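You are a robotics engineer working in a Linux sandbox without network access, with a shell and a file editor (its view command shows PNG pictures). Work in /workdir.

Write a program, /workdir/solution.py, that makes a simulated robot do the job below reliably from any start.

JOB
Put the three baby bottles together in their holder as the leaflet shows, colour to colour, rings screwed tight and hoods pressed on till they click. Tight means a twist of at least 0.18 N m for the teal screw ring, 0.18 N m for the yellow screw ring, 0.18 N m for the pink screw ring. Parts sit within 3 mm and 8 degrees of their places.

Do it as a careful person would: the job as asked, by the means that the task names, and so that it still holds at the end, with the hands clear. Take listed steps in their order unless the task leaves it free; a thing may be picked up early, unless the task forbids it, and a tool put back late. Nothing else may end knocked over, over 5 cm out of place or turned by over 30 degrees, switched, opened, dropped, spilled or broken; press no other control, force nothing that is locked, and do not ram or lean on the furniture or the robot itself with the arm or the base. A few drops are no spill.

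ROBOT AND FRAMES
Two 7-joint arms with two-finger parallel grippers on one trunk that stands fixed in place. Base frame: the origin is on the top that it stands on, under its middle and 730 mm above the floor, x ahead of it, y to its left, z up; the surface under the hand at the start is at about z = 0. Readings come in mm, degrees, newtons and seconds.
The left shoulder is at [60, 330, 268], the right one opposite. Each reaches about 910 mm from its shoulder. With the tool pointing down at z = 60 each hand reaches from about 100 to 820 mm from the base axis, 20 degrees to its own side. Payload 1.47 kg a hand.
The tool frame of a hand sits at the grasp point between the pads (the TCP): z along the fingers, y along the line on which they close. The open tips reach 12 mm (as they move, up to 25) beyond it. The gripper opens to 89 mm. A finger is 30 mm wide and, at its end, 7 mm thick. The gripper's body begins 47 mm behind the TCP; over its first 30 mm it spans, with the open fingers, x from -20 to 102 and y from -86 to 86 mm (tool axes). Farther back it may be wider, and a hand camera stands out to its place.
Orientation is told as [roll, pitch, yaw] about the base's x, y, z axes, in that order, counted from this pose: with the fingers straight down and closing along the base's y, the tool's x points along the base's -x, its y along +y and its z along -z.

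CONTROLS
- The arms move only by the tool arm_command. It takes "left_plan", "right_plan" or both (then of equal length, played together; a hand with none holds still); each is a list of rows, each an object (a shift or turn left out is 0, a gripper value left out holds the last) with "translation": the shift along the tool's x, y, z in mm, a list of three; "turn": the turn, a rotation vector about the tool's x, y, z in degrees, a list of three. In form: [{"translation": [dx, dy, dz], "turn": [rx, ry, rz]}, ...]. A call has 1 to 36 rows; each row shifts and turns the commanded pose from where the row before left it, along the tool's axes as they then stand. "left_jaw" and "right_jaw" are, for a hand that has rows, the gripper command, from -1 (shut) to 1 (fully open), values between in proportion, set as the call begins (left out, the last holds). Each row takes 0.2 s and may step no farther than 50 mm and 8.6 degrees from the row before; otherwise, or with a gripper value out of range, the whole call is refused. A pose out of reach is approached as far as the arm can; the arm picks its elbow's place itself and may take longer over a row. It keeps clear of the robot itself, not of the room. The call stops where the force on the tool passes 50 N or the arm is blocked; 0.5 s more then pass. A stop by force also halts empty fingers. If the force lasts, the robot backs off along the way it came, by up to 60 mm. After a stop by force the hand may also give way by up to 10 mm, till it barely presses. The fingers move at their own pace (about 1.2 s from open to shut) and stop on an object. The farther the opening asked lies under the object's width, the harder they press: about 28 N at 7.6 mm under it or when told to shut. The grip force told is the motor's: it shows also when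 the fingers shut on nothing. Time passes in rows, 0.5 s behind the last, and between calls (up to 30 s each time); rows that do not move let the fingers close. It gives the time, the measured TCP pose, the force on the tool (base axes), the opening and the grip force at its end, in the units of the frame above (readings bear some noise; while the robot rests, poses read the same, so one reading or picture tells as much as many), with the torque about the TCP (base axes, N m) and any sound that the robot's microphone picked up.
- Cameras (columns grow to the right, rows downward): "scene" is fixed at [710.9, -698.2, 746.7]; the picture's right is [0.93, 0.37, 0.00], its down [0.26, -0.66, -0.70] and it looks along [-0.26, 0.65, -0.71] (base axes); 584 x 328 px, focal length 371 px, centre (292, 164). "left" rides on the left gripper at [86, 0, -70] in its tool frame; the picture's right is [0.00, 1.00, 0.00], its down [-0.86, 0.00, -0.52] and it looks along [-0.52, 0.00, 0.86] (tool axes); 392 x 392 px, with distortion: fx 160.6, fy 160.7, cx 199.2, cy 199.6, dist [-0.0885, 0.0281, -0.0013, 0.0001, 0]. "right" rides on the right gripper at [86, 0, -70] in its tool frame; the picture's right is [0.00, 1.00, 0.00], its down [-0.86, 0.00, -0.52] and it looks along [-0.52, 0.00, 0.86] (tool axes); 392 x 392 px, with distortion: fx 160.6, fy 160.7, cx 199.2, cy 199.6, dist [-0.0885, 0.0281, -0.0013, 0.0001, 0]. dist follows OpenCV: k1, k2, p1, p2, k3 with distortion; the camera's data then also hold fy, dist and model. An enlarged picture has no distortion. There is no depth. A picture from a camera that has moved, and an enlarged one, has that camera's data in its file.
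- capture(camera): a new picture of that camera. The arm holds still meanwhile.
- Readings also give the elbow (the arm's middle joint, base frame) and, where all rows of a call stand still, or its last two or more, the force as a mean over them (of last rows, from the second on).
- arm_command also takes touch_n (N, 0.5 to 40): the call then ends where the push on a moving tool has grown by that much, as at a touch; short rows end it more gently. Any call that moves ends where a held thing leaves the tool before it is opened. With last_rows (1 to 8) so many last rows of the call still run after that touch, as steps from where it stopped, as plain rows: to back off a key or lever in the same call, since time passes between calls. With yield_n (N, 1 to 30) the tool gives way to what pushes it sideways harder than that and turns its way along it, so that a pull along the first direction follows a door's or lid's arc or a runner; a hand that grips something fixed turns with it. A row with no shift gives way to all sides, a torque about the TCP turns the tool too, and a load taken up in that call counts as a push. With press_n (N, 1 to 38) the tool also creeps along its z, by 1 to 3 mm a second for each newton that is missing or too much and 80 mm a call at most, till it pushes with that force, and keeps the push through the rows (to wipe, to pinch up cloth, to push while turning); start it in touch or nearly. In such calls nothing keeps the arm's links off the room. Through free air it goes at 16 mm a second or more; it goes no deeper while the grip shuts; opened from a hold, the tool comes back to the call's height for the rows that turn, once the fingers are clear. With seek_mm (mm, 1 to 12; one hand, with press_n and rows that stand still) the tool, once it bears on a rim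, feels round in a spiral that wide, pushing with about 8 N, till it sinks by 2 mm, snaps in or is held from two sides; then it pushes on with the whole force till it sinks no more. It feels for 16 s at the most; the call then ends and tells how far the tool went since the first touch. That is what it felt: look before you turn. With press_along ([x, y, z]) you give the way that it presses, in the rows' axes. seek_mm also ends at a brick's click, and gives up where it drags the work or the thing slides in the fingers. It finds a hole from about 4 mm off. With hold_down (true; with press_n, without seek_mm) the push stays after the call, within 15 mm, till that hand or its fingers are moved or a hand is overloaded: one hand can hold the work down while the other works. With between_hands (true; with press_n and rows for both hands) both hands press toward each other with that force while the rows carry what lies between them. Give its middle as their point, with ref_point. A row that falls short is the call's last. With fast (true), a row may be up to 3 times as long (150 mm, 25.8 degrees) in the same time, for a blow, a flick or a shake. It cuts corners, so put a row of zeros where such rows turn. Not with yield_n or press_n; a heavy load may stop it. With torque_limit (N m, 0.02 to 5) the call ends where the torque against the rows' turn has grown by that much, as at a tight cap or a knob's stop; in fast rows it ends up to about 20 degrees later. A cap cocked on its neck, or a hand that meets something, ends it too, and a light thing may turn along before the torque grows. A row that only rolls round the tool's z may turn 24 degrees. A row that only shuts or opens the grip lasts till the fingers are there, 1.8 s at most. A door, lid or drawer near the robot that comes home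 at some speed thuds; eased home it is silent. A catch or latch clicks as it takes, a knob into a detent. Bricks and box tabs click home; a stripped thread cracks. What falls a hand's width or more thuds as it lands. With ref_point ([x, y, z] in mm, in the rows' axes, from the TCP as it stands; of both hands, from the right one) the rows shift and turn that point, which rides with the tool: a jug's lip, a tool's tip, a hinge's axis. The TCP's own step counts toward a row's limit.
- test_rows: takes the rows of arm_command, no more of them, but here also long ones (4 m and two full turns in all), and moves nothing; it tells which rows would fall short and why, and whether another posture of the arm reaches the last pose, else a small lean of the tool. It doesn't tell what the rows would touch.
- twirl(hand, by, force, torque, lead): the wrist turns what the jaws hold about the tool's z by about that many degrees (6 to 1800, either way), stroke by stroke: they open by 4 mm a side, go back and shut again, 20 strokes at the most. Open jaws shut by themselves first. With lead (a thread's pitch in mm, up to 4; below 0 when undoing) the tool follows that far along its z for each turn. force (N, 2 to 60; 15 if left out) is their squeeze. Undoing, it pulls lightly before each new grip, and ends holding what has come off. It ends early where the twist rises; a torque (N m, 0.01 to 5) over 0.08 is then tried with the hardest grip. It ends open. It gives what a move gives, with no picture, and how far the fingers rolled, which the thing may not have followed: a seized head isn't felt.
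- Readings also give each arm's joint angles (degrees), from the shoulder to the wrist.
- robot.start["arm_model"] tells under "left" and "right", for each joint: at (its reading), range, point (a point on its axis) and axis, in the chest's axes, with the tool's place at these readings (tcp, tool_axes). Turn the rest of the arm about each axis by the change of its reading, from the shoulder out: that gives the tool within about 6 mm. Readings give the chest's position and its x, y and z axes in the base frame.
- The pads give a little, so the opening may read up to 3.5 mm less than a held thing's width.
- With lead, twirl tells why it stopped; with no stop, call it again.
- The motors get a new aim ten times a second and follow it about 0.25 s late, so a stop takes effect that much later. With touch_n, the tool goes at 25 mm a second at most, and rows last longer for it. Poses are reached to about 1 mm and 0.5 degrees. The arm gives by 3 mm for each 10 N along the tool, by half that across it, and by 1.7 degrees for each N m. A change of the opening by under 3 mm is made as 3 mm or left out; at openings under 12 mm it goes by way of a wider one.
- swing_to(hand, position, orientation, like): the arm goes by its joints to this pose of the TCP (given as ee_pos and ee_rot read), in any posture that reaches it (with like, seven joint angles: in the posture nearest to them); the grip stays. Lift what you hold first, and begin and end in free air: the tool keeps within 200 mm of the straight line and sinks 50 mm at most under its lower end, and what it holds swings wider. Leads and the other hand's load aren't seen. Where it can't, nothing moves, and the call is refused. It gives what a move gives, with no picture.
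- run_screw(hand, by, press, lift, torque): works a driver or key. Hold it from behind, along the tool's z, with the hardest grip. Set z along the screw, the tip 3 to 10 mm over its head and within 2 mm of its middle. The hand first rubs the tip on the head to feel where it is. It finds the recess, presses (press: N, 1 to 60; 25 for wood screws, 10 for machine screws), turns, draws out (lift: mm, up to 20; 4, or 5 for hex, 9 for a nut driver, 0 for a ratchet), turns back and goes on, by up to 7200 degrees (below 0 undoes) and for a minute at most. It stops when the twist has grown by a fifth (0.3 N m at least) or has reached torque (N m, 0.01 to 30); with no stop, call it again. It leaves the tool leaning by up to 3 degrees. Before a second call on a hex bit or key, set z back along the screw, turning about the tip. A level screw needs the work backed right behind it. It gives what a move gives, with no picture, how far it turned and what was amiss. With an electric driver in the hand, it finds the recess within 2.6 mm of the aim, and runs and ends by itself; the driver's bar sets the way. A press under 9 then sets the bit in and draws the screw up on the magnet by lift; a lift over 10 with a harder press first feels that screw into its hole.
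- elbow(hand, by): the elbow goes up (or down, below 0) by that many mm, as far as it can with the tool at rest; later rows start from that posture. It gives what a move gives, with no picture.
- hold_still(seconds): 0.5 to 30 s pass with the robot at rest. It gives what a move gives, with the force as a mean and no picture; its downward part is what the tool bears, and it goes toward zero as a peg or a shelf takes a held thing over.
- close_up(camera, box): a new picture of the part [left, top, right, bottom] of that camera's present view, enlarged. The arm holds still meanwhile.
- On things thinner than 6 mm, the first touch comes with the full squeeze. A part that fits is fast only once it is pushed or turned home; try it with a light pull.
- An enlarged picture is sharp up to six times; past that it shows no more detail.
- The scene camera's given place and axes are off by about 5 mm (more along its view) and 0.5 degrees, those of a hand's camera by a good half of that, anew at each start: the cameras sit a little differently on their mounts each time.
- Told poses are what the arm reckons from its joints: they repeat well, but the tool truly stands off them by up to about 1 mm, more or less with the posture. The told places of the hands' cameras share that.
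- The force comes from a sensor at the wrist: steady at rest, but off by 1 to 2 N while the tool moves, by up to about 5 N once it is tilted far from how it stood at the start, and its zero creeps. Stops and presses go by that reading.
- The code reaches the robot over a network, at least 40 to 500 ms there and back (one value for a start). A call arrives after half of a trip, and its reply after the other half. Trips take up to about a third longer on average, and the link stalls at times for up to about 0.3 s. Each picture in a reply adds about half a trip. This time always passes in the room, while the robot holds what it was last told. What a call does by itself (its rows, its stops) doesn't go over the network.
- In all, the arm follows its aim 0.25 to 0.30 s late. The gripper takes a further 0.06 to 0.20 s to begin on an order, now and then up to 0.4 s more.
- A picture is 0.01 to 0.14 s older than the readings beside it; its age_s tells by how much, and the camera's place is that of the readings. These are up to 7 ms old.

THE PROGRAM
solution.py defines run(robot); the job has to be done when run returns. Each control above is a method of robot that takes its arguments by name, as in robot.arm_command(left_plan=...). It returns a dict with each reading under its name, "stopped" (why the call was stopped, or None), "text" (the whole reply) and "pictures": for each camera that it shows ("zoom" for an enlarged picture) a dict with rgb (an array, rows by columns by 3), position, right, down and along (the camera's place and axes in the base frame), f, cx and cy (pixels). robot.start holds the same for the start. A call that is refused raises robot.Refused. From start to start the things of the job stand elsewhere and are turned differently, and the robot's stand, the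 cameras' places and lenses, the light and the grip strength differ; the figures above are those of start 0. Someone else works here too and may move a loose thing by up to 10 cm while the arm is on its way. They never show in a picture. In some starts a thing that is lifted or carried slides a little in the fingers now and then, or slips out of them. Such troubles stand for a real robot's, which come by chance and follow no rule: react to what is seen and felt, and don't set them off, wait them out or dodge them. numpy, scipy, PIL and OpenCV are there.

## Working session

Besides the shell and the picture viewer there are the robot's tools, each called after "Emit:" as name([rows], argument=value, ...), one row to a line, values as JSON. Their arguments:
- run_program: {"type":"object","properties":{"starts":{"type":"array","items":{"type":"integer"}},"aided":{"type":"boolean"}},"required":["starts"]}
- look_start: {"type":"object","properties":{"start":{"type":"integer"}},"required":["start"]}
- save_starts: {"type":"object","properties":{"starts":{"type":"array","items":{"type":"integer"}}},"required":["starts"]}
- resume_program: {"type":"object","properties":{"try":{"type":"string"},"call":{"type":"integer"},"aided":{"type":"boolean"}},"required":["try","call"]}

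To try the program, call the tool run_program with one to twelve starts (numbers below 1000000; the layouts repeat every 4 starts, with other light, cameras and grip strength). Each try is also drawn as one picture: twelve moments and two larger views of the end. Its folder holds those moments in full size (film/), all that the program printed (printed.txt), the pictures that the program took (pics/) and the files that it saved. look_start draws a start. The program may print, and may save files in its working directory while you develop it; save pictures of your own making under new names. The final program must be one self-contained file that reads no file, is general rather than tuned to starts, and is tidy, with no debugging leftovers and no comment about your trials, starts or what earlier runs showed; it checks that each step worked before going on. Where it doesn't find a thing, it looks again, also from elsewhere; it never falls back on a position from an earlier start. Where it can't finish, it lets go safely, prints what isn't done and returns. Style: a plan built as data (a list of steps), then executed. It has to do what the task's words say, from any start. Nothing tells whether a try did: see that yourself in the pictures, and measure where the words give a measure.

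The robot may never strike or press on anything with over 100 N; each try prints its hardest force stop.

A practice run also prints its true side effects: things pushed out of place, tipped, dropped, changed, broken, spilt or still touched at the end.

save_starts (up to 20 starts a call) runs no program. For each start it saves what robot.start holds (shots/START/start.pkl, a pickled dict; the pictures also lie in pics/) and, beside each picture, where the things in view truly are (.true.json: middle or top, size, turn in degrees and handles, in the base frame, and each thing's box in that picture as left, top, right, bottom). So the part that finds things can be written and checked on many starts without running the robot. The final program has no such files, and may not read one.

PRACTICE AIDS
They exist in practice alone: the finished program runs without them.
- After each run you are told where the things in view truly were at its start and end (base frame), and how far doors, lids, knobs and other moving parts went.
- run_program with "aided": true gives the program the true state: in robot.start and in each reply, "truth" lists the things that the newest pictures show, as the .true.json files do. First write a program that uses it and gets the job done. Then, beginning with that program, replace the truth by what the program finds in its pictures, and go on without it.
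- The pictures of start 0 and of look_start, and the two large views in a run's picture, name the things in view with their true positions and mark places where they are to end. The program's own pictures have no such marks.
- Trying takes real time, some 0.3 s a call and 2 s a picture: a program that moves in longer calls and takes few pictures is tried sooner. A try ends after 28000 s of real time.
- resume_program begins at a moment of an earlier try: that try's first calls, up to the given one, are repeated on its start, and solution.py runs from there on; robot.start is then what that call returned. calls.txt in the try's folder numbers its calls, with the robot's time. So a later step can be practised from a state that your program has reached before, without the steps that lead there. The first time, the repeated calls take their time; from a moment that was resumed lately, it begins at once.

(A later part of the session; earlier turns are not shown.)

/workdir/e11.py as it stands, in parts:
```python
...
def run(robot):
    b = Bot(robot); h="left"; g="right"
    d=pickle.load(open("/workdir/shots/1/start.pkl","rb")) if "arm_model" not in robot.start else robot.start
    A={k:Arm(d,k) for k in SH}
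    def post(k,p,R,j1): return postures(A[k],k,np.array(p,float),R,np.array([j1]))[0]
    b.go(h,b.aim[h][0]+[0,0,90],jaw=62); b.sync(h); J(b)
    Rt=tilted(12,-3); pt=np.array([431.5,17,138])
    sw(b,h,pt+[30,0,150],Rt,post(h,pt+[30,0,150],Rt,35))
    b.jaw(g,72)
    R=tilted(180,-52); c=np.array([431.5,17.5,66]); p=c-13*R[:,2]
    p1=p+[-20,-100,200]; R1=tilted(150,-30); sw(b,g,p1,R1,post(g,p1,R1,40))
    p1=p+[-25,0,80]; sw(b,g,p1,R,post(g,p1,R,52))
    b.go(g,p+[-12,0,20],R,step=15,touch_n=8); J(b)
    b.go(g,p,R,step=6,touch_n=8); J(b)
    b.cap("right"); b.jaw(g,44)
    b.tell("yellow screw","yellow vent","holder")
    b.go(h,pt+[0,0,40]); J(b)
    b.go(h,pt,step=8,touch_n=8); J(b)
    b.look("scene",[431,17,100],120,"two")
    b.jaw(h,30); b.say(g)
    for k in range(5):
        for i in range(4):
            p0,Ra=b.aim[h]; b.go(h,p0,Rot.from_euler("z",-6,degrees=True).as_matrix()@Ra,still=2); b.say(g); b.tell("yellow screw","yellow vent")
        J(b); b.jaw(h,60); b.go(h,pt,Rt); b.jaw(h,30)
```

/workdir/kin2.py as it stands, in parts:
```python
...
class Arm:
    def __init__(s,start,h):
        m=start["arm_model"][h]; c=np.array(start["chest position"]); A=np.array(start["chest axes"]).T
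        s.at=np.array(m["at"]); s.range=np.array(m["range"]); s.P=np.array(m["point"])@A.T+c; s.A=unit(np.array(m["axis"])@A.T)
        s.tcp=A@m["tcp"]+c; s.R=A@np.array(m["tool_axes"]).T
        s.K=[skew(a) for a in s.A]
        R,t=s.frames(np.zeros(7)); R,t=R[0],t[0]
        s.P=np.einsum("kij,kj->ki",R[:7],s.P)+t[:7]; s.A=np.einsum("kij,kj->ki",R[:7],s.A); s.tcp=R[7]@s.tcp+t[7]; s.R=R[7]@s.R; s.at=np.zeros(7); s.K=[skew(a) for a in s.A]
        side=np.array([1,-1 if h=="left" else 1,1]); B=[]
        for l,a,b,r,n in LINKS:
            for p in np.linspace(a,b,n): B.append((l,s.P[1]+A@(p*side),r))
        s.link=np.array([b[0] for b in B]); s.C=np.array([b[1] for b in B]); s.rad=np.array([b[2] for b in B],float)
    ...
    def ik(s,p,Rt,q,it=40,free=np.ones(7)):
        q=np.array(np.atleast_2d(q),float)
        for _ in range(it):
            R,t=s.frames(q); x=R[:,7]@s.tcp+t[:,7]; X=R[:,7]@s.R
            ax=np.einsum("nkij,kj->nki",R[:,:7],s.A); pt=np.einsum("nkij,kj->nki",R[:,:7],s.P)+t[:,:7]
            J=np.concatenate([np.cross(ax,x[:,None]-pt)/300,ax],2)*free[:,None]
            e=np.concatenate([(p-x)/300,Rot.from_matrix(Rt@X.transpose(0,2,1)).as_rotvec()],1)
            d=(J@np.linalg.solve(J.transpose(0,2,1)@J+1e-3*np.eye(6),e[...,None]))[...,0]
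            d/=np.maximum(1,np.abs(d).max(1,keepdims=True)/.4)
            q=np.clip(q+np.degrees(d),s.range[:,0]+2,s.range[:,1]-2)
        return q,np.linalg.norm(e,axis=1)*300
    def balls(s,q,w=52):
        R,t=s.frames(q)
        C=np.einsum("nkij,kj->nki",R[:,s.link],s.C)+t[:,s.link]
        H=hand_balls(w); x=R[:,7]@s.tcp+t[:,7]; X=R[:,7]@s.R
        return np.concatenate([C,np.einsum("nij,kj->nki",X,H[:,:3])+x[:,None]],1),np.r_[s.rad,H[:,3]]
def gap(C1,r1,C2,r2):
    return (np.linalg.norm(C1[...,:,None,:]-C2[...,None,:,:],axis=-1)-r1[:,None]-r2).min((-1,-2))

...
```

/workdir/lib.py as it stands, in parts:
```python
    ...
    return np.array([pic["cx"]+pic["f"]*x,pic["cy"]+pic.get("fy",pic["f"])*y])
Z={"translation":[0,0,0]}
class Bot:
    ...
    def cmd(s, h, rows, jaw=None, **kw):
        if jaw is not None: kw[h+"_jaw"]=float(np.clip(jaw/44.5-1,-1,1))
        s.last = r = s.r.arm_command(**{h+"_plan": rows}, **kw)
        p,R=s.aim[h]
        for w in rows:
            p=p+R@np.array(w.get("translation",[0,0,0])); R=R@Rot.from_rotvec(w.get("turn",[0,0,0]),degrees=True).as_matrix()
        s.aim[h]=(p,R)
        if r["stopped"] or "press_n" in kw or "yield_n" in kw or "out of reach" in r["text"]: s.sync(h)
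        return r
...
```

View /workdir/pics/m.png

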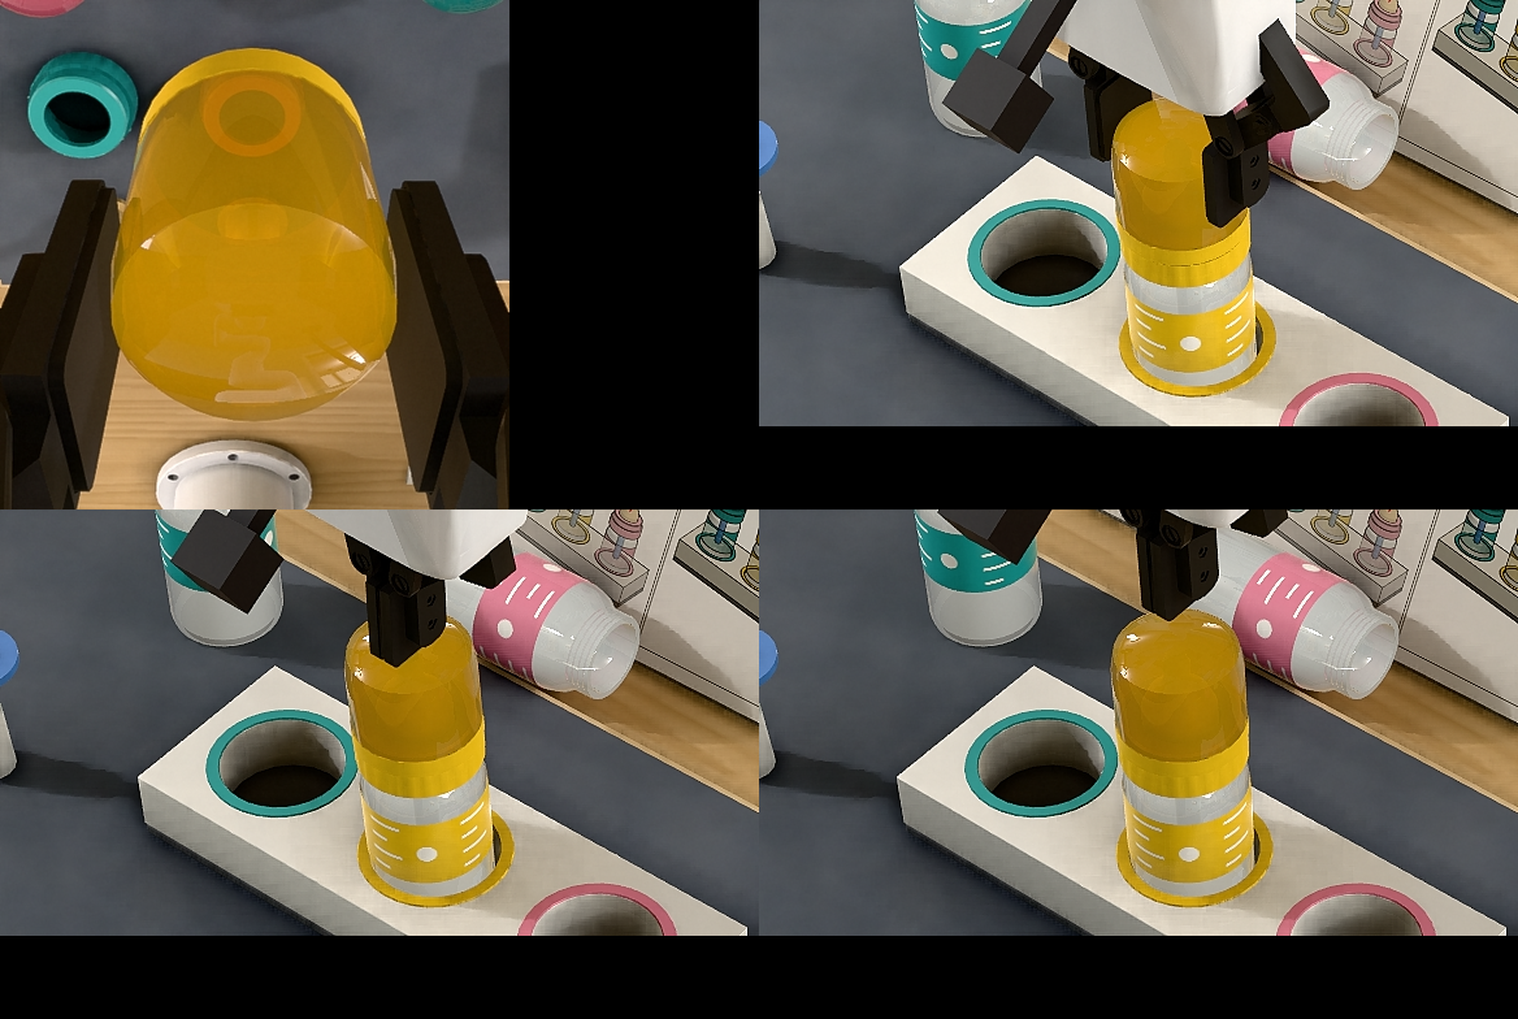

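```bash
mkdir -p /workdir/src && cd /workdir/src && cat > a_base.py <<'EOF'
"""Puts three vented baby bottles together in their holder.

Lengths are in mm and angles in degrees, in the robot's base frame unless said otherwise.
A pose is a pair (position, axes), with the tool's x, y and z as the columns of axes.
"""
from collections import namedtuple
from dataclasses import dataclass, field

import cv2
import numpy as np
from scipy.ndimage import gaussian_filter, map_coordinates, maximum_filter
from scipy.optimize import least_squares
from scipy.spatial.transform import Rotation

HANDS = ("left", "right")
COLOURS = ("teal", "yellow", "pink")
UP = np.array([0.0, 0.0, 1.0])

BOARD_TOP = 9.0
HOLDER_TOP = 43.0
HOLE_SPACING = 86.0
LEAFLET_WIDTH, LEAFLET_LENGTH, LEAFLET_LEAN = 414.0, 305.0, 28.5
PITCH = 3.0
TWIST_ASKED = 0.18
TWIST_AIMED = 0.27

# radius, height: the part's bulk.  seat: height of its foot when it is in place.
# grip: height of the grasp point over its foot.  wide, shut: jaw openings round it and on it.
# width: the range of openings that shows that it is held.  onto: what it is set on.
Kind = namedtuple("Kind", "radius height seat grip wide shut width onto")
KINDS = {
    "bottle": Kind(26.0, 96.0, 15.0, 76.0, 70, 43, (48, 56), "hole"),
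    "vent": Kind(20.3, 67.0, 51.0, 83.0, 56, 31, (36, 44), "bottle"),
    "nipple": Kind(20.3, 39.0, 115.0, 29.0, 50, 22, (22.3, 34), "vent"),
    "ring": Kind(26.3, 21.0, 100.5, 36.0, 64, 37, (44, 55), "nipple"),
    "hood": Kind(27.0, 48.0, 113.0, 47.0, 70, 42, (45, 56), "ring"),
    "hole": Kind(44.0, 0.0, HOLDER_TOP, None, None, None, None, None),
}


class Trouble(Exception):
    """Something did not go as planned."""


@dataclass(eq=False)
class Part:
    """A round thing: foot is the middle of its underside, axis points from there to its top."""
    kind: str
    colour: str
    foot: np.ndarray
    axis: np.ndarray = field(default_factory=UP.copy)
    placed: bool = False

    def __str__(self):
        return f"{self.colour} {self.kind}"


# ---------------------------------------------------------------- geometry

def unit(v):
    v = np.asarray(v, float)
    return v / np.maximum(np.linalg.norm(v, axis=-1, keepdims=True), 1e-9)


def wrap(angle):
    return (angle + 180.0) % 360.0 - 180.0


def azimuth(v):
    return np.degrees(np.arctan2(v[..., 1], v[..., 0]))


def level(heading):
    """The level direction with this azimuth."""
    a = np.radians(heading)
    return np.stack([np.cos(a), np.sin(a), 0.0 * a], -1)


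def spin(axis, angle):
    return Rotation.from_rotvec(np.multiply.outer(angle, unit(axis)), degrees=True).as_matrix()


def slant(axis):
    """Angle between a direction and the vertical."""
    return float(np.degrees(np.arccos(np.clip(axis[2], -1.0, 1.0))))


def pointing_down(heading=0.0, lean=0.0):
    """Tool axes with the camera towards heading; a lean swings the wrist over to that side."""
    return spin(UP, heading) @ np.diag([1.0, -1.0, -1.0]) @ spin([0, 1, 0], -lean)


def axes_of(rpy):
    return Rotation.from_euler("xyz", rpy, degrees=True).as_matrix() @ pointing_down(180.0)


def rpy_of(axes):
    return Rotation.from_matrix(axes @ pointing_down(180.0).T).as_euler("xyz", degrees=True)


def leaflet_frame(x, y, heading):
    """Middle of the leaflet and its axes (across, up the sheet, out of it), from its lower edge."""
    rise = UP * np.cos(np.radians(LEAFLET_LEAN)) - level(heading) * np.sin(np.radians(LEAFLET_LEAN))
    across = level(heading + 90.0)
    return np.array([x, y, 2.0]) + rise * LEAFLET_LENGTH / 2, np.stack([across, rise, np.cross(across, rise)], 1)


EOF
cat > b_arm.py <<'EOF'
# ---------------------------------------------------------------- the robot's body

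# Rows of balls that fill the links of an arm that points straight up:
# link, first and last middle (ahead, inward, up from the shoulder), radius, count.
LINK_BALLS = [
    (0, (0, 0, -225), (0, 0, -60), 50, 5),
    (1, (0, -2, 0), (0, 45, 0), 49, 2),
    (2, (-19, 92, -19), (-19, 92, 122), 29, 6),
    (2, (19, 92, -19), (19, 92, 122), 29, 6),
    (2, (0, 72, 0), (0, 72, 104), 48, 4),
    (2, (0, 40, 104), (0, 0, 104), 47, 2),
    (2, (0, 0, 140), (0, 0, 200), 44, 3),
    (3, (5, 0, 230), (52, 0, 293), 47, 3),
    (4, (52, -35, 293), (52, -68, 293), 46, 2),
    (4, (25, -68, 320), (-25, -55, 365), 45, 3),
    (4, (-25, 0, 360), (-25, 0, 460), 45, 4),
    (5, (-25, 0, 490), (-25, -52, 555), 42, 3),
    (5, (-25, -56, 585), (-25, -52, 635), 41, 2),
    (6, (-25, -15, 635), (-25, 22, 635), 43, 2),
    (6, (-52, 14, 628), (-101, 0, 618), 44, 3),
    (6, (-70, 6, 655), (-70, 6, 655), 44, 1),
    (6, (-101, 0, 650), (-101, 0, 720), 43, 3),
]
MAST_BALLS = np.array([(-25, 0, 20, 55)] + [(-25, 0, z, 42) for z in range(70, 800, 45)], float)
FINGER_BALLS = 12


def hand_balls(opening):
    """Balls (x, y, z, radius) that fill a hand, in its tool frame; the fingers come first."""
    half = opening / 2
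    balls = [(x, side * (half + 6), z, 8) for side in (1, -1) for x in (-8, 8) for z in (15, 3, -9)]
    for side in (1, -1):
        balls += [(0, side * (half + 9), -24, 13), (0, side * (half + 24), -38, 13),
                  (0, side * (half + 39), -32 - 0.4 * opening, 11), (0, side * 54, -72, 12)]
    balls += [(0, side * y, z, r) for y, z, r in ((26, -70, 26), (26, -100, 30), (13, -130, 35))
              for side in (-1, 0, 1)]
    balls += [(-44, 0, -92, 21), (-44, 0, -109, 21), (92, 0, -82, 21), (70, 0, -100, 10), (50, 0, -113, 10)]
    return np.array(balls, float)


def gap_between(a, b):
    """Least gap between two sets of balls (..., count, 4); leading dimensions broadcast."""
    squares = (a[..., :3] ** 2).sum(-1)[..., None] + (b[..., :3] ** 2).sum(-1)[..., None, :]
    squares -= 2 * a[..., :3] @ np.swapaxes(b[..., :3], -1, -2)
    return (np.sqrt(np.maximum(squares, 0)) - a[..., 3, None] - b[..., None, :, 3]).min((-1, -2))


class Arm:
    """Kinematics and bulk of one arm; every method takes many postures at once."""

    def __init__(self, start, hand):
        model = start["arm_model"][hand]
        origin, chest = np.array(start["chest position"]), np.array(start["chest axes"]).T
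        self.mirror = -1 if hand == "left" else 1
        self.limits = np.array(model["range"]) + [6, -6]
        self.points = np.array(model["point"]) @ chest.T + origin
        self.axes = unit(np.array(model["axis"]) @ chest.T)
        turns, shifts = (each[0] for each in self.frames(-np.array([model["at"]])))
        self.points = np.einsum("kij,kj->ki", turns[:7], self.points) + shifts[:7]
        self.axes = np.einsum("kij,kj->ki", turns[:7], self.axes)
        self.tcp = turns[7] @ (chest @ model["tcp"] + origin) + shifts[7]
        self.tool = turns[7] @ chest @ np.array(model["tool_axes"]).T
        self.shoulder = self.points[1]
        rows = [(link, *(self.shoulder + chest @ (middle * [1, self.mirror, 1])), radius)
                for link, first, last, radius, count in LINK_BALLS for middle in np.linspace(first, last, count)]
        self.link_of, self.link_balls = np.array(rows)[:, 0].astype(int), np.array(rows)[:, 1:]

    def frames(self, postures):
        turns, shifts = [np.tile(np.eye(3), (len(postures), 1, 1))], [np.zeros((len(postures), 3))]
        for point, axis, angles in zip(self.points, self.axes, postures.T):
            turn = spin(axis, angles)
            shifts.append(shifts[-1] + np.einsum("nij,nj->ni", turns[-1], point - turn @ point))
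            turns.append(turns[-1] @ turn)
        return np.stack(turns, 1), np.stack(shifts, 1)

    def pose(self, posture):
        turns, shifts = self.frames(posture[None])
        return turns[0, 7] @ self.tcp + shifts[0, 7], turns[0, 7] @ self.tool

    def solve(self, position, axes, postures, keep_first=False, rounds=25):
        """Moves the postures the least way to the poses; also tells which of them got there."""
        postures = np.array(postures, float)
        for _ in range(rounds):
            turns, shifts = self.frames(postures)
            tcp = turns[:, 7] @ self.tcp + shifts[:, 7]
            twist = Rotation.from_matrix(axes @ np.swapaxes(turns[:, 7] @ self.tool, 1, 2)).as_rotvec()
            error = np.concatenate([(position - tcp) / 300, twist], 1)
            joint_axes = np.einsum("nkij,kj->nki", turns[:, :7], self.axes)
            joint_points = np.einsum("nkij,kj->nki", turns[:, :7], self.points) + shifts[:, :7]
            effect = np.concatenate([np.cross(joint_axes, tcp[:, None] - joint_points) / 300, joint_axes], 2)
            effect[:, 0] *= not keep_first
            step = effect @ np.linalg.solve(np.swapaxes(effect, 1, 2) @ effect + 1e-3 * np.eye(6), error[..., None])
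            step = step[..., 0] / np.maximum(1, np.abs(step).max(1) / 0.4)
            postures = np.clip(postures + np.degrees(step), *self.limits.T)
        return postures, np.linalg.norm(error, axis=1) < 0.002

    def reach(self, positions, axes):
        """Elbow-up postures for the poses, with the first joint set in steps; and the pose of each."""
        firsts = np.arange(-100.0, 121.0, 10.0)
        index = np.repeat(np.arange(len(positions)), len(firsts))
        positions, axes, firsts = positions[index], axes[index], np.resize(firsts, len(index))
        bearing = azimuth(positions - 200 * axes[:, :, 2] - self.shoulder)
        seeds = np.tile([0.0, 15.0, 0.0, 100.0, 0.0, 70.0, 0.0], (len(index), 1))
        seeds[:, 0], seeds[:, 2] = firsts, self.mirror * bearing - firsts
        seeds[:, 6] = -self.mirror * wrap(azimuth(axes[:, :, 1]) + 90 - bearing)
        near = np.abs(seeds[:, 2]) < 75
        if not near.any():
            return seeds[near], index[near]
        postures, reached = self.solve(positions[near], axes[near], seeds[near], keep_first=True)
        reached &= (np.abs(postures[:, 2]) < 80) & (postures[:, 3] > 35) & (postures[:, 5] > 12)
        return postures[reached], index[near][reached]

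    def balls(self, postures, hand):
        """Balls of the links and of the hand (given in the tool frame), in these postures."""
        turns, shifts = self.frames(postures)
        links = np.einsum("nkij,kj->nki", turns[:, self.link_of], self.link_balls[:, :3]) + shifts[:, self.link_of]
        held = np.einsum("nij,kj->nki", turns[:, 7], hand[:, :3] @ self.tool.T + self.tcp) + shifts[:, 7:]
        return tuple(np.concatenate([middles, np.broadcast_to(radii[:, None], (*middles.shape[:2], 1))], 2)
                     for middles, radii in ((links, self.link_balls[:, 3]), (held, hand[:, 3])))


class Bench:
    """What is known to stand on the table."""

    def __init__(self):
        self.parts = []
        self.stands = []
        self.leaflet = None

    def find(self, kind, colour):
        """The part of this kind that belongs to the bottle of this colour, if there is one yet."""
        return next((part for part in self.parts if (part.kind, part.colour) == (kind, colour)), None)

    def columns(self, ignore=()):
        """Upright cylinders (x, y, radius, top) that cover the things."""
        rows = [(x, y, 11.0, 55.0) for x, y in self.stands]
        for part in self.parts:
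            if part not in ignore:
                kind, rise = KINDS[part.kind], abs(part.axis[2])
                middle, spread = part.foot + part.axis * kind.height / 2, np.sqrt(max(0.0, 1 - rise ** 2))
                rows.append((*middle[:2], kind.radius + spread * kind.height / 2,
                             middle[2] + rise * kind.height / 2 + spread * kind.radius))
        return np.array(rows or [(0.0, 0.0, 0.0, 0.0)])

    def top_near(self, a, b, within, ignore=()):
        """Height of the tallest thing that stands near the line from a to b."""
        columns = self.columns(ignore)
        along, offsets = (b - a)[:2], columns[:, :2] - a[:2]
        share = np.clip(offsets @ along / max(along @ along, 1.0), 0, 1)
        near = np.linalg.norm(offsets - share[:, None] * along, axis=1) < within + columns[:, 2]
        return columns[near, 3].max(initial=BOARD_TOP)

    def gap_to_things(self, balls, ignore=()):
        columns = self.columns(ignore)
        beside = np.hypot(balls[..., 0, None] - columns[:, 0], balls[..., 1, None] - columns[:, 1]) - columns[:, 2]
        above = balls[..., 2, None] - columns[:, 3]
        return (np.hypot(np.maximum(beside, 0), np.maximum(above, 0)) - balls[..., 3, None]).min((-1, -2))

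    def gap_to_leaflet(self, balls):
        if self.leaflet is None:
            return np.full(len(balls), np.inf)
        middle, axes = leaflet_frame(*self.leaflet)
        beyond = np.abs((balls[..., :3] - middle) @ axes) - [LEAFLET_WIDTH / 2, LEAFLET_LENGTH / 2, 2.0]
        return (np.linalg.norm(np.maximum(beyond, 0), axis=-1) - balls[..., 3]).min(-1)


EOF
cat > c_motion.py <<'EOF'
# ---------------------------------------------------------------- moving

# A way to do something with a hand: the poses that it passes and its posture at each.
Way = namedtuple("Way", "hand poses postures merit")
# A part in the jaws, with its foot and axis in the tool frame.
Hold = namedtuple("Hold", "part foot axis")

ENOUGH_ROOM = 22.0


class Hands:
    """Commands the arms, and keeps them clear of the things, the leaflet and each other."""

    def __init__(self, robot, bench):
        self.robot, self.bench, self.reading = robot, bench, robot.start
        self.arms = {hand: Arm(robot.start, hand) for hand in HANDS}
        self.aim = {hand: self.pose(hand) for hand in HANDS}
        self.holds = dict.fromkeys(HANDS)
        self.sounds = []

    def pose(self, hand):
        return np.array(self.reading[f"{hand}_ee_pos"], float), axes_of(self.reading[f"{hand}_ee_rot"])

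    def posture(self, hand):
        return np.array(self.reading[f"{hand}_joint angles"], float)

    def opening(self, hand):
        return self.reading[f"{hand}_grip_width"]

    def force(self, hand):
        return np.array(self.reading[f"{hand}_wrist_force"], float)

    def moment(self, hand):
        return np.array(self.reading[f"{hand}_moment"], float)

    @staticmethod
    def other(hand):
        return HANDS[1 - HANDS.index(hand)]

    # Commands.

    def take_reading(self, reply):
        self.reading = reply
        if reply.get("heard"):
            self.sounds.append(str(reply["heard"]))
        return reply["stopped"]

    def move(self, hand, poses, opening=None, touch=None, step=45.0, turn=8.0, rest=0):
        """Straight through the poses; None in place of a pose waits for a row. Tells whether it touched."""
        rows, (position, axes) = [], self.aim[hand]
        for pose in list(poses) + [None] * rest:
            target, target_axes = pose or (position, axes)
            twist = Rotation.from_matrix(axes.T @ target_axes).as_rotvec(degrees=True)
            most = turn if np.hypot(*twist[:2]) < 0.02 else 8.0
            count = int(max(1, np.ceil(np.linalg.norm(target - position) / step),
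                            np.ceil(np.linalg.norm(twist) / most - 1e-6)))
            shift, twist = (target - position) / count, twist / count
            for _ in range(count):
                row = {"translation": (axes.T @ shift).tolist(), "turn": twist.tolist()}
                position, axes = position + shift, axes @ Rotation.from_rotvec(twist, degrees=True).as_matrix()
                rows.append((row, (position, axes)))
        options = {} if touch is None else {"touch_n": touch}
        if opening is not None:
            options[f"{hand}_jaw"] = float(np.clip(opening / 44.5 - 1, -1, 1))
        for first in range(0, len(rows), 36):
            batch = rows[first:first + 36]
            stopped = self.take_reading(self.robot.arm_command(**{f"{hand}_plan": [row for row, _ in batch]}, **options))
            if stopped or "out of reach" in self.reading["text"]:
                self.aim[hand] = self.pose(hand)
                if stopped and "as much as was asked" in stopped:
                    return True
                raise Trouble(f"the {hand} hand stopped: {stopped or 'out of reach'}")
            self.aim[hand] = batch[-1][1]
        return False

    def grip(self, hand, opening):
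        self.move(hand, [None], opening)

    def shifted(self, hand, shift):
        position, axes = self.aim[hand]
        return position + shift, axes

    def settle(self, hand, pose, within, tries=3):
        """Corrects the level position of a free hand until it reads within that distance of the pose."""
        for _ in range(tries):
            error = (pose[0] - self.pose(hand)[0]) * [1, 1, 0]
            if np.linalg.norm(error) < within:
                break
            self.move(hand, [self.shifted(hand, error if np.linalg.norm(error) > 1.2 else 0.7 * error)])

    def rise(self, hand, height, opening=None):
        """Straight up, unless the hand is that high already."""
        if height > self.aim[hand][0][2] + 1:
            self.move(hand, [self.shifted(hand, UP * (height - self.aim[hand][0][2]))], opening)

    def swing(self, hand, posture, pose=None):
        position, axes = pose or self.arms[hand].pose(posture)
        try:
            stopped = self.take_reading(self.robot.swing_to(
                hand=hand, position=position.tolist(), orientation=rpy_of(axes).tolist(), like=posture.tolist()))
        except self.robot.Refused as refusal:
            raise Trouble(f"the {hand} arm found no way: {refusal}") from None
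        self.aim[hand] = self.pose(hand) if stopped else (position, axes)
        if stopped:
            raise Trouble(f"the {hand} hand stopped: {stopped}")

    # Room.

    def bulk(self, hand, opening=None, hold=None):
        """Balls of a hand and of what it holds, in its tool frame."""
        hold = hold or self.holds[hand]
        balls = hand_balls(self.opening(hand) if opening is None else opening)
        if hold is None:
            return balls
        kind = KINDS[hold.part.kind]
        around = np.cross(hold.axis, unit(np.cross(hold.axis, [0.3, 1.0, 0.0])))
        rim = spin(hold.axis, np.arange(0, 360, 60)) @ around * (kind.radius - 9)
        middles = [hold.foot + hold.axis * h + rim for h in np.linspace(8, kind.height - 8, int(kind.height // 20) + 1)]
        return np.vstack([balls, np.pad(np.vstack(middles), ((0, 0), (0, 1)), constant_values=10.0)])

    def body(self, hand, postures=None, bulk=None):
        postures = self.posture(hand)[None] if postures is None else postures
        return np.concatenate(self.arms[hand].balls(postures, self.bulk(hand) if bulk is None else bulk), 1)

    def room(self, hand, postures, bulk, ignore=(), others=None, spare=0.0):
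        """For each posture, by how much its tightest gap passes the margin for such a gap."""
        arm = self.arms[hand]
        links, held = arm.balls(postures, bulk)
        moving = np.concatenate([links[:, arm.link_of > 0], held], 1)
        outer = np.concatenate([links[:, arm.link_of > 4], held], 1)
        solid = np.concatenate([links[:, arm.link_of > 2], held[:, FINGER_BALLS:len(hand_balls(0))]], 1)
        ignore = [*ignore, *(hold.part for hold in self.holds.values() if hold)]
        others = self.body(self.other(hand))[0] if others is None else others
        return np.min([
            self.bench.gap_to_things(outer, ignore) - 3 - spare,
            self.bench.gap_to_leaflet(moving) - 10,
            (solid[..., 2] - solid[..., 3]).min(1) - BOARD_TOP - 6,
            (held[..., 2] - held[..., 3]).min(1) - (BOARD_TOP + spare if spare else -ENOUGH_ROOM),
            gap_between(moving, MAST_BALLS) - 10,
            gap_between(moving, others) - 15,
            gap_between(outer, links[:, arm.link_of < 3]) - 20,
        ], 0)

    def base_of(self, hand):
        arm = self.arms[hand]
        return arm.link_balls[arm.link_of == 0]

    def ways(self, hand, choices, bulk, ignore=(), origin=None, bonus=None):
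        """Ranks the choices, each a list of poses to pass in straight moves, with all their postures.

        Of the other arm only the base counts here, because the rest of it can be moved away.
        """
        arm = self.arms[hand]
        positions = np.array([[pose[0] for pose in poses] for poses in choices])
        axes = np.array([[pose[1] for pose in poses] for poses in choices])
        postures, index = arm.reach(positions[:, 0], axes[:, 0])
        chain, room = [], np.full(len(index), np.inf)
        for k in range(positions.shape[1]):
            if k and len(index):
                postures, reached = arm.solve(positions[index, k], axes[index, k], postures, rounds=10)
                room[~reached | (postures[:, 3] < 30)] = -np.inf
            if len(index):
                room = np.minimum(room, self.room(hand, postures, bulk, ignore, self.base_of(self.other(hand))))
            chain = [each[room > 0] for each in chain + [postures]]
            postures, index, room = chain[-1], index[room > 0], room[room > 0]
        chain = np.stack(chain, 1)
        origin = self.posture(hand) if origin is None else origin
        merit = (np.minimum(room, ENOUGH_ROOM) + 0.05 * np.minimum(room, 60)
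                 - 0.03 * np.abs(chain[:, 0] - origin).max(1) - 0.04 * np.abs(chain[:, :, 2]).max(1)
                 - 0.3 * np.maximum(np.abs(chain[:, :, 6]).max(1) - 130, 0)
                 - 0.3 * np.maximum(50 - chain[:, :, 3].min(1), 0))
        if bonus is not None:
            merit += np.asarray(bonus)[index]
        return [Way(hand, choices[index[i]], chain[i], merit[i]) for i in np.argsort(-merit)]

    # Routes.

    @staticmethod
    def between(a, b):
        return np.linspace(a, b, int(np.abs(b - a).max() / 2.5) + 2)

    def route(self, hand, goal, others=None):
        """Postures to swing through, the last being the goal; None if there is no free route."""
        arm, start, bulk = self.arms[hand], self.posture(hand), self.bulk(hand)
        ends = self.room(hand, np.array([start, goal]), bulk, others=others, spare=10.0)
        least = min(4.0, ends.min() - 3.0)

        def free(a, b):
            return self.room(hand, self.between(a, b), bulk, others=others, spare=10.0).min() > least

        def raised(posture, height):
            position, axes = arm.pose(posture)
            if position[2] > height - 10:
                return posture
            higher, reached = arm.solve(np.r_[position[:2], height], axes, posture[None], keep_first=True)
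            return higher[0] if reached[0] else posture

        if free(start, goal):
            return [goal]
        for height in (170, 220, 280, 350, 430):
            first, last = raised(start, height), raised(goal, height)
            for stops in ([first], [last], [first, last]):
                path = [start] + [stop for stop in stops if stop is not start and stop is not goal] + [goal]
                if len(path) > 2 and all(free(a, b) for a, b in zip(path, path[1:])):
                    return path[1:]
        random = np.random.default_rng(0)
        for height in (280, 430):
            first, last = raised(start, height), raised(goal, height)
            scatter = random.normal(size=(300, 7)) * [35, 25, 35, 25, 15, 20, 50]
            detours = np.clip((first + last) / 2 + scatter, *arm.limits.T)
            detours = detours[self.room(hand, detours, bulk, others=others, spare=10.0) > 10]
            lengths = np.linalg.norm(detours - first, axis=1) + np.linalg.norm(detours - last, axis=1)
            for detour in detours[np.argsort(lengths)[:50]]:
                path = [start, detour, goal]
                if not free(start, detour):
                    path.insert(1, first)
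                if not free(detour, goal):
                    path.insert(-1, last)
                if all(free(a, b) for a, b in zip(path, path[1:])):
                    return path[1:]
        return None

    def follow(self, hand, route, pose=None):
        for posture in route[:-1]:
            self.swing(hand, posture)
        self.swing(hand, route[-1], pose)

    def stand_aside(self, hand, swept):
        """Takes an arm away from the balls that the other arm is about to sweep, if it is near them."""
        if gap_between(self.body(hand)[0, len(self.base_of(hand)):], swept) > 45:
            return
        rests = np.array([(first, lean, bearing - first, bend, 0, 180 - bend - lean, self.posture(hand)[6])
                          for first in range(-120, 100, 15) for bearing in range(-100, 31, 20)
                          for lean, bend in ((0, 100), (-20, 110)) if abs(bearing - first) < 130], float)
        rests[:, 6] = np.clip(rests[:, 6], -100, 100)
        bodies = self.body(hand, rests)[:, len(self.base_of(hand)):]
        away = np.array([gap_between(body, swept) for body in bodies])
        room = self.room(hand, rests, self.bulk(hand), spare=10.0)
        merit = (np.minimum(away, 45) + 0.2 * np.minimum(away, 200) + np.minimum(room, ENOUGH_ROOM)
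                 - 0.1 * np.abs(rests - self.posture(hand)).max(1) - 0.06 * np.abs(rests[:, 2]))
        for i in np.argsort(-merit)[:12]:
            route = self.route(hand, rests[i]) if room[i] > 0 and away[i] > 15 else None
            if route:
                return self.follow(hand, route)
        raise Trouble(f"the {hand} arm has no place to stand aside")

    def begin(self, ways, bulk=None):
        """Goes to the first pose of the best of the ways that can be got to; gives that way."""
        for way in ways[:8]:
            hand, other = way.hand, self.other(way.hand)
            route = self.route(hand, way.postures[0], self.base_of(other))
            if route is None:
                continue
            path = [self.posture(hand), *route, *way.postures[1:]]
            passed = np.vstack([self.between(a, b)[::-4] for a, b in zip(path, path[1:])])
            self.stand_aside(other, self.body(hand, passed, bulk).reshape(-1, 4))
            self.follow(hand, route, way.poses[0])
            return way
        raise Trouble("no free way was found")


EOF
```

```text
(no output)
```

```bash
cd /workdir; ls; ls src runs; cat src/a_base.py
```

```text
e1.py
e10.py
e11.py
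e12.py
e13.py
e2.py
e3.py
e4.py
e5.py
e6.py
e7.py
e8.py
e9.py
kin.py
kin2.py
lib.py
mk.sh
montage.py
ov.py
pics
rect.py
runs
shots
show.py
solution.py
src
start0
t1.py
t2.py
t3.py
t4.py
t5.py
t6.py
t7.py
runs:
002_start1
003_start1
004_start1
005_start1
006_start1
007_start1
008_start1
009_start1
010_start1
011_start1
012_start1
013_start1
014_start1
015_start0
015_start1
015_start2
015_start3
016_start2
017_start1
018_start1
019_start1
020_start1
021_start1

src:
a_base.py
b_arm.py
c_motion.py
"""Puts three vented baby bottles together in their holder.

Lengths are in mm and angles in degrees, in the robot's base frame unless said otherwise.
A pose is a pair (position, axes), with the tool's x, y and z as the columns of axes.
"""
from collections import namedtuple
from dataclasses import dataclass, field

import cv2
import numpy as np
from scipy.ndimage import gaussian_filter, map_coordinates, maximum_filter
from scipy.optimize import least_squares
from scipy.spatial.transform import Rotation

HANDS = ("left", "right")
COLOURS = ("teal", "yellow", "pink")
UP = np.array([0.0, 0.0, 1.0])

BOARD_TOP = 9.0
HOLDER_TOP = 43.0
HOLE_SPACING = 86.0
LEAFLET_WIDTH, LEAFLET_LENGTH, LEAFLET_LEAN = 414.0, 305.0, 28.5
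PITCH = 3.0
TWIST_ASKED = 0.18
TWIST_AIMED = 0.27

# radius, height: the part's bulk.  seat: height of its foot when it is in place.
# grip: height of the grasp point over its foot.  wide, shut: jaw openings round it and on it.
# width: the range of openings that shows that it is held.  onto: what it is set on.
Kind = namedtuple("Kind", "radius height seat grip wide shut width onto")
KINDS = {
    "bottle": Kind(26.0, 96.0, 15.0, 76.0, 70, 43, (48, 56), "hole"),
    "vent": Kind(20.3, 67.0, 51.0, 83.0, 56, 31, (36, 44), "bottle"),
    "nipple": Kind(20.3, 39.0, 115.0, 29.0, 50, 22, (22.3, 34), "vent"),
    "ring": Kind(26.3, 21.0, 100.5, 36.0, 64, 37, (44, 55), "nipple"),
    "hood": Kind(27.0, 48.0, 113.0, 47.0, 70, 42, (45, 56), "ring"),
    "hole": Kind(44.0, 0.0, HOLDER_TOP, None, None, None, None, None),
}


class Trouble(Exception):
    """Something did not go as planned."""


@dataclass(eq=False)
class Part:
    """A round thing: foot is the middle of its underside, axis points from there to its top."""
    kind: str
    colour: str
    foot: np.ndarray
    axis: np.ndarray = field(default_factory=UP.copy)
    placed: bool = False

    def __str__(self):
        return f"{self.colour} {self.kind}"


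# ---------------------------------------------------------------- geometry

def unit(v):
    v = np.asarray(v, float)
    return v / np.maximum(np.linalg.norm(v, axis=-1, keepdims=True), 1e-9)


def wrap(angle):
    return (angle + 180.0) % 360.0 - 180.0


def azimuth(v):
    return np.degrees(np.arctan2(v[..., 1], v[..., 0]))


def level(heading):
    """The level direction with this azimuth."""
    a = np.radians(heading)
    return np.stack([np.cos(a), np.sin(a), 0.0 * a], -1)


def spin(axis, angle):
    return Rotation.from_rotvec(np.multiply.outer(angle, unit(axis)), degrees=True).as_matrix()


def slant(axis):
    """Angle between a direction and the vertical."""
    return float(np.degrees(np.arccos(np.clip(axis[2], -1.0, 1.0))))


def pointing_down(heading=0.0, lean=0.0):
    """Tool axes with the camera towards heading; a lean swings the wrist over to that side."""
    return spin(UP, heading) @ np.diag([1.0, -1.0, -1.0]) @ spin([0, 1, 0], -lean)


def axes_of(rpy):
    return Rotation.from_euler("xyz", rpy, degrees=True).as_matrix() @ pointing_down(180.0)


def rpy_of(axes):
    return Rotation.from_matrix(axes @ pointing_down(180.0).T).as_euler("xyz", degrees=True)


def leaflet_frame(x, y, heading):
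    """Middle of the leaflet and its axes (across, up the sheet, out of it), from its lower edge."""
    rise = UP * np.cos(np.radians(LEAFLET_LEAN)) - level(heading) * np.sin(np.radians(LEAFLET_LEAN))
    across = level(heading + 90.0)
    return np.array([x, y, 2.0]) + rise * LEAFLET_LENGTH / 2, np.stack([across, rise, np.cross(across, rise)], 1)
```

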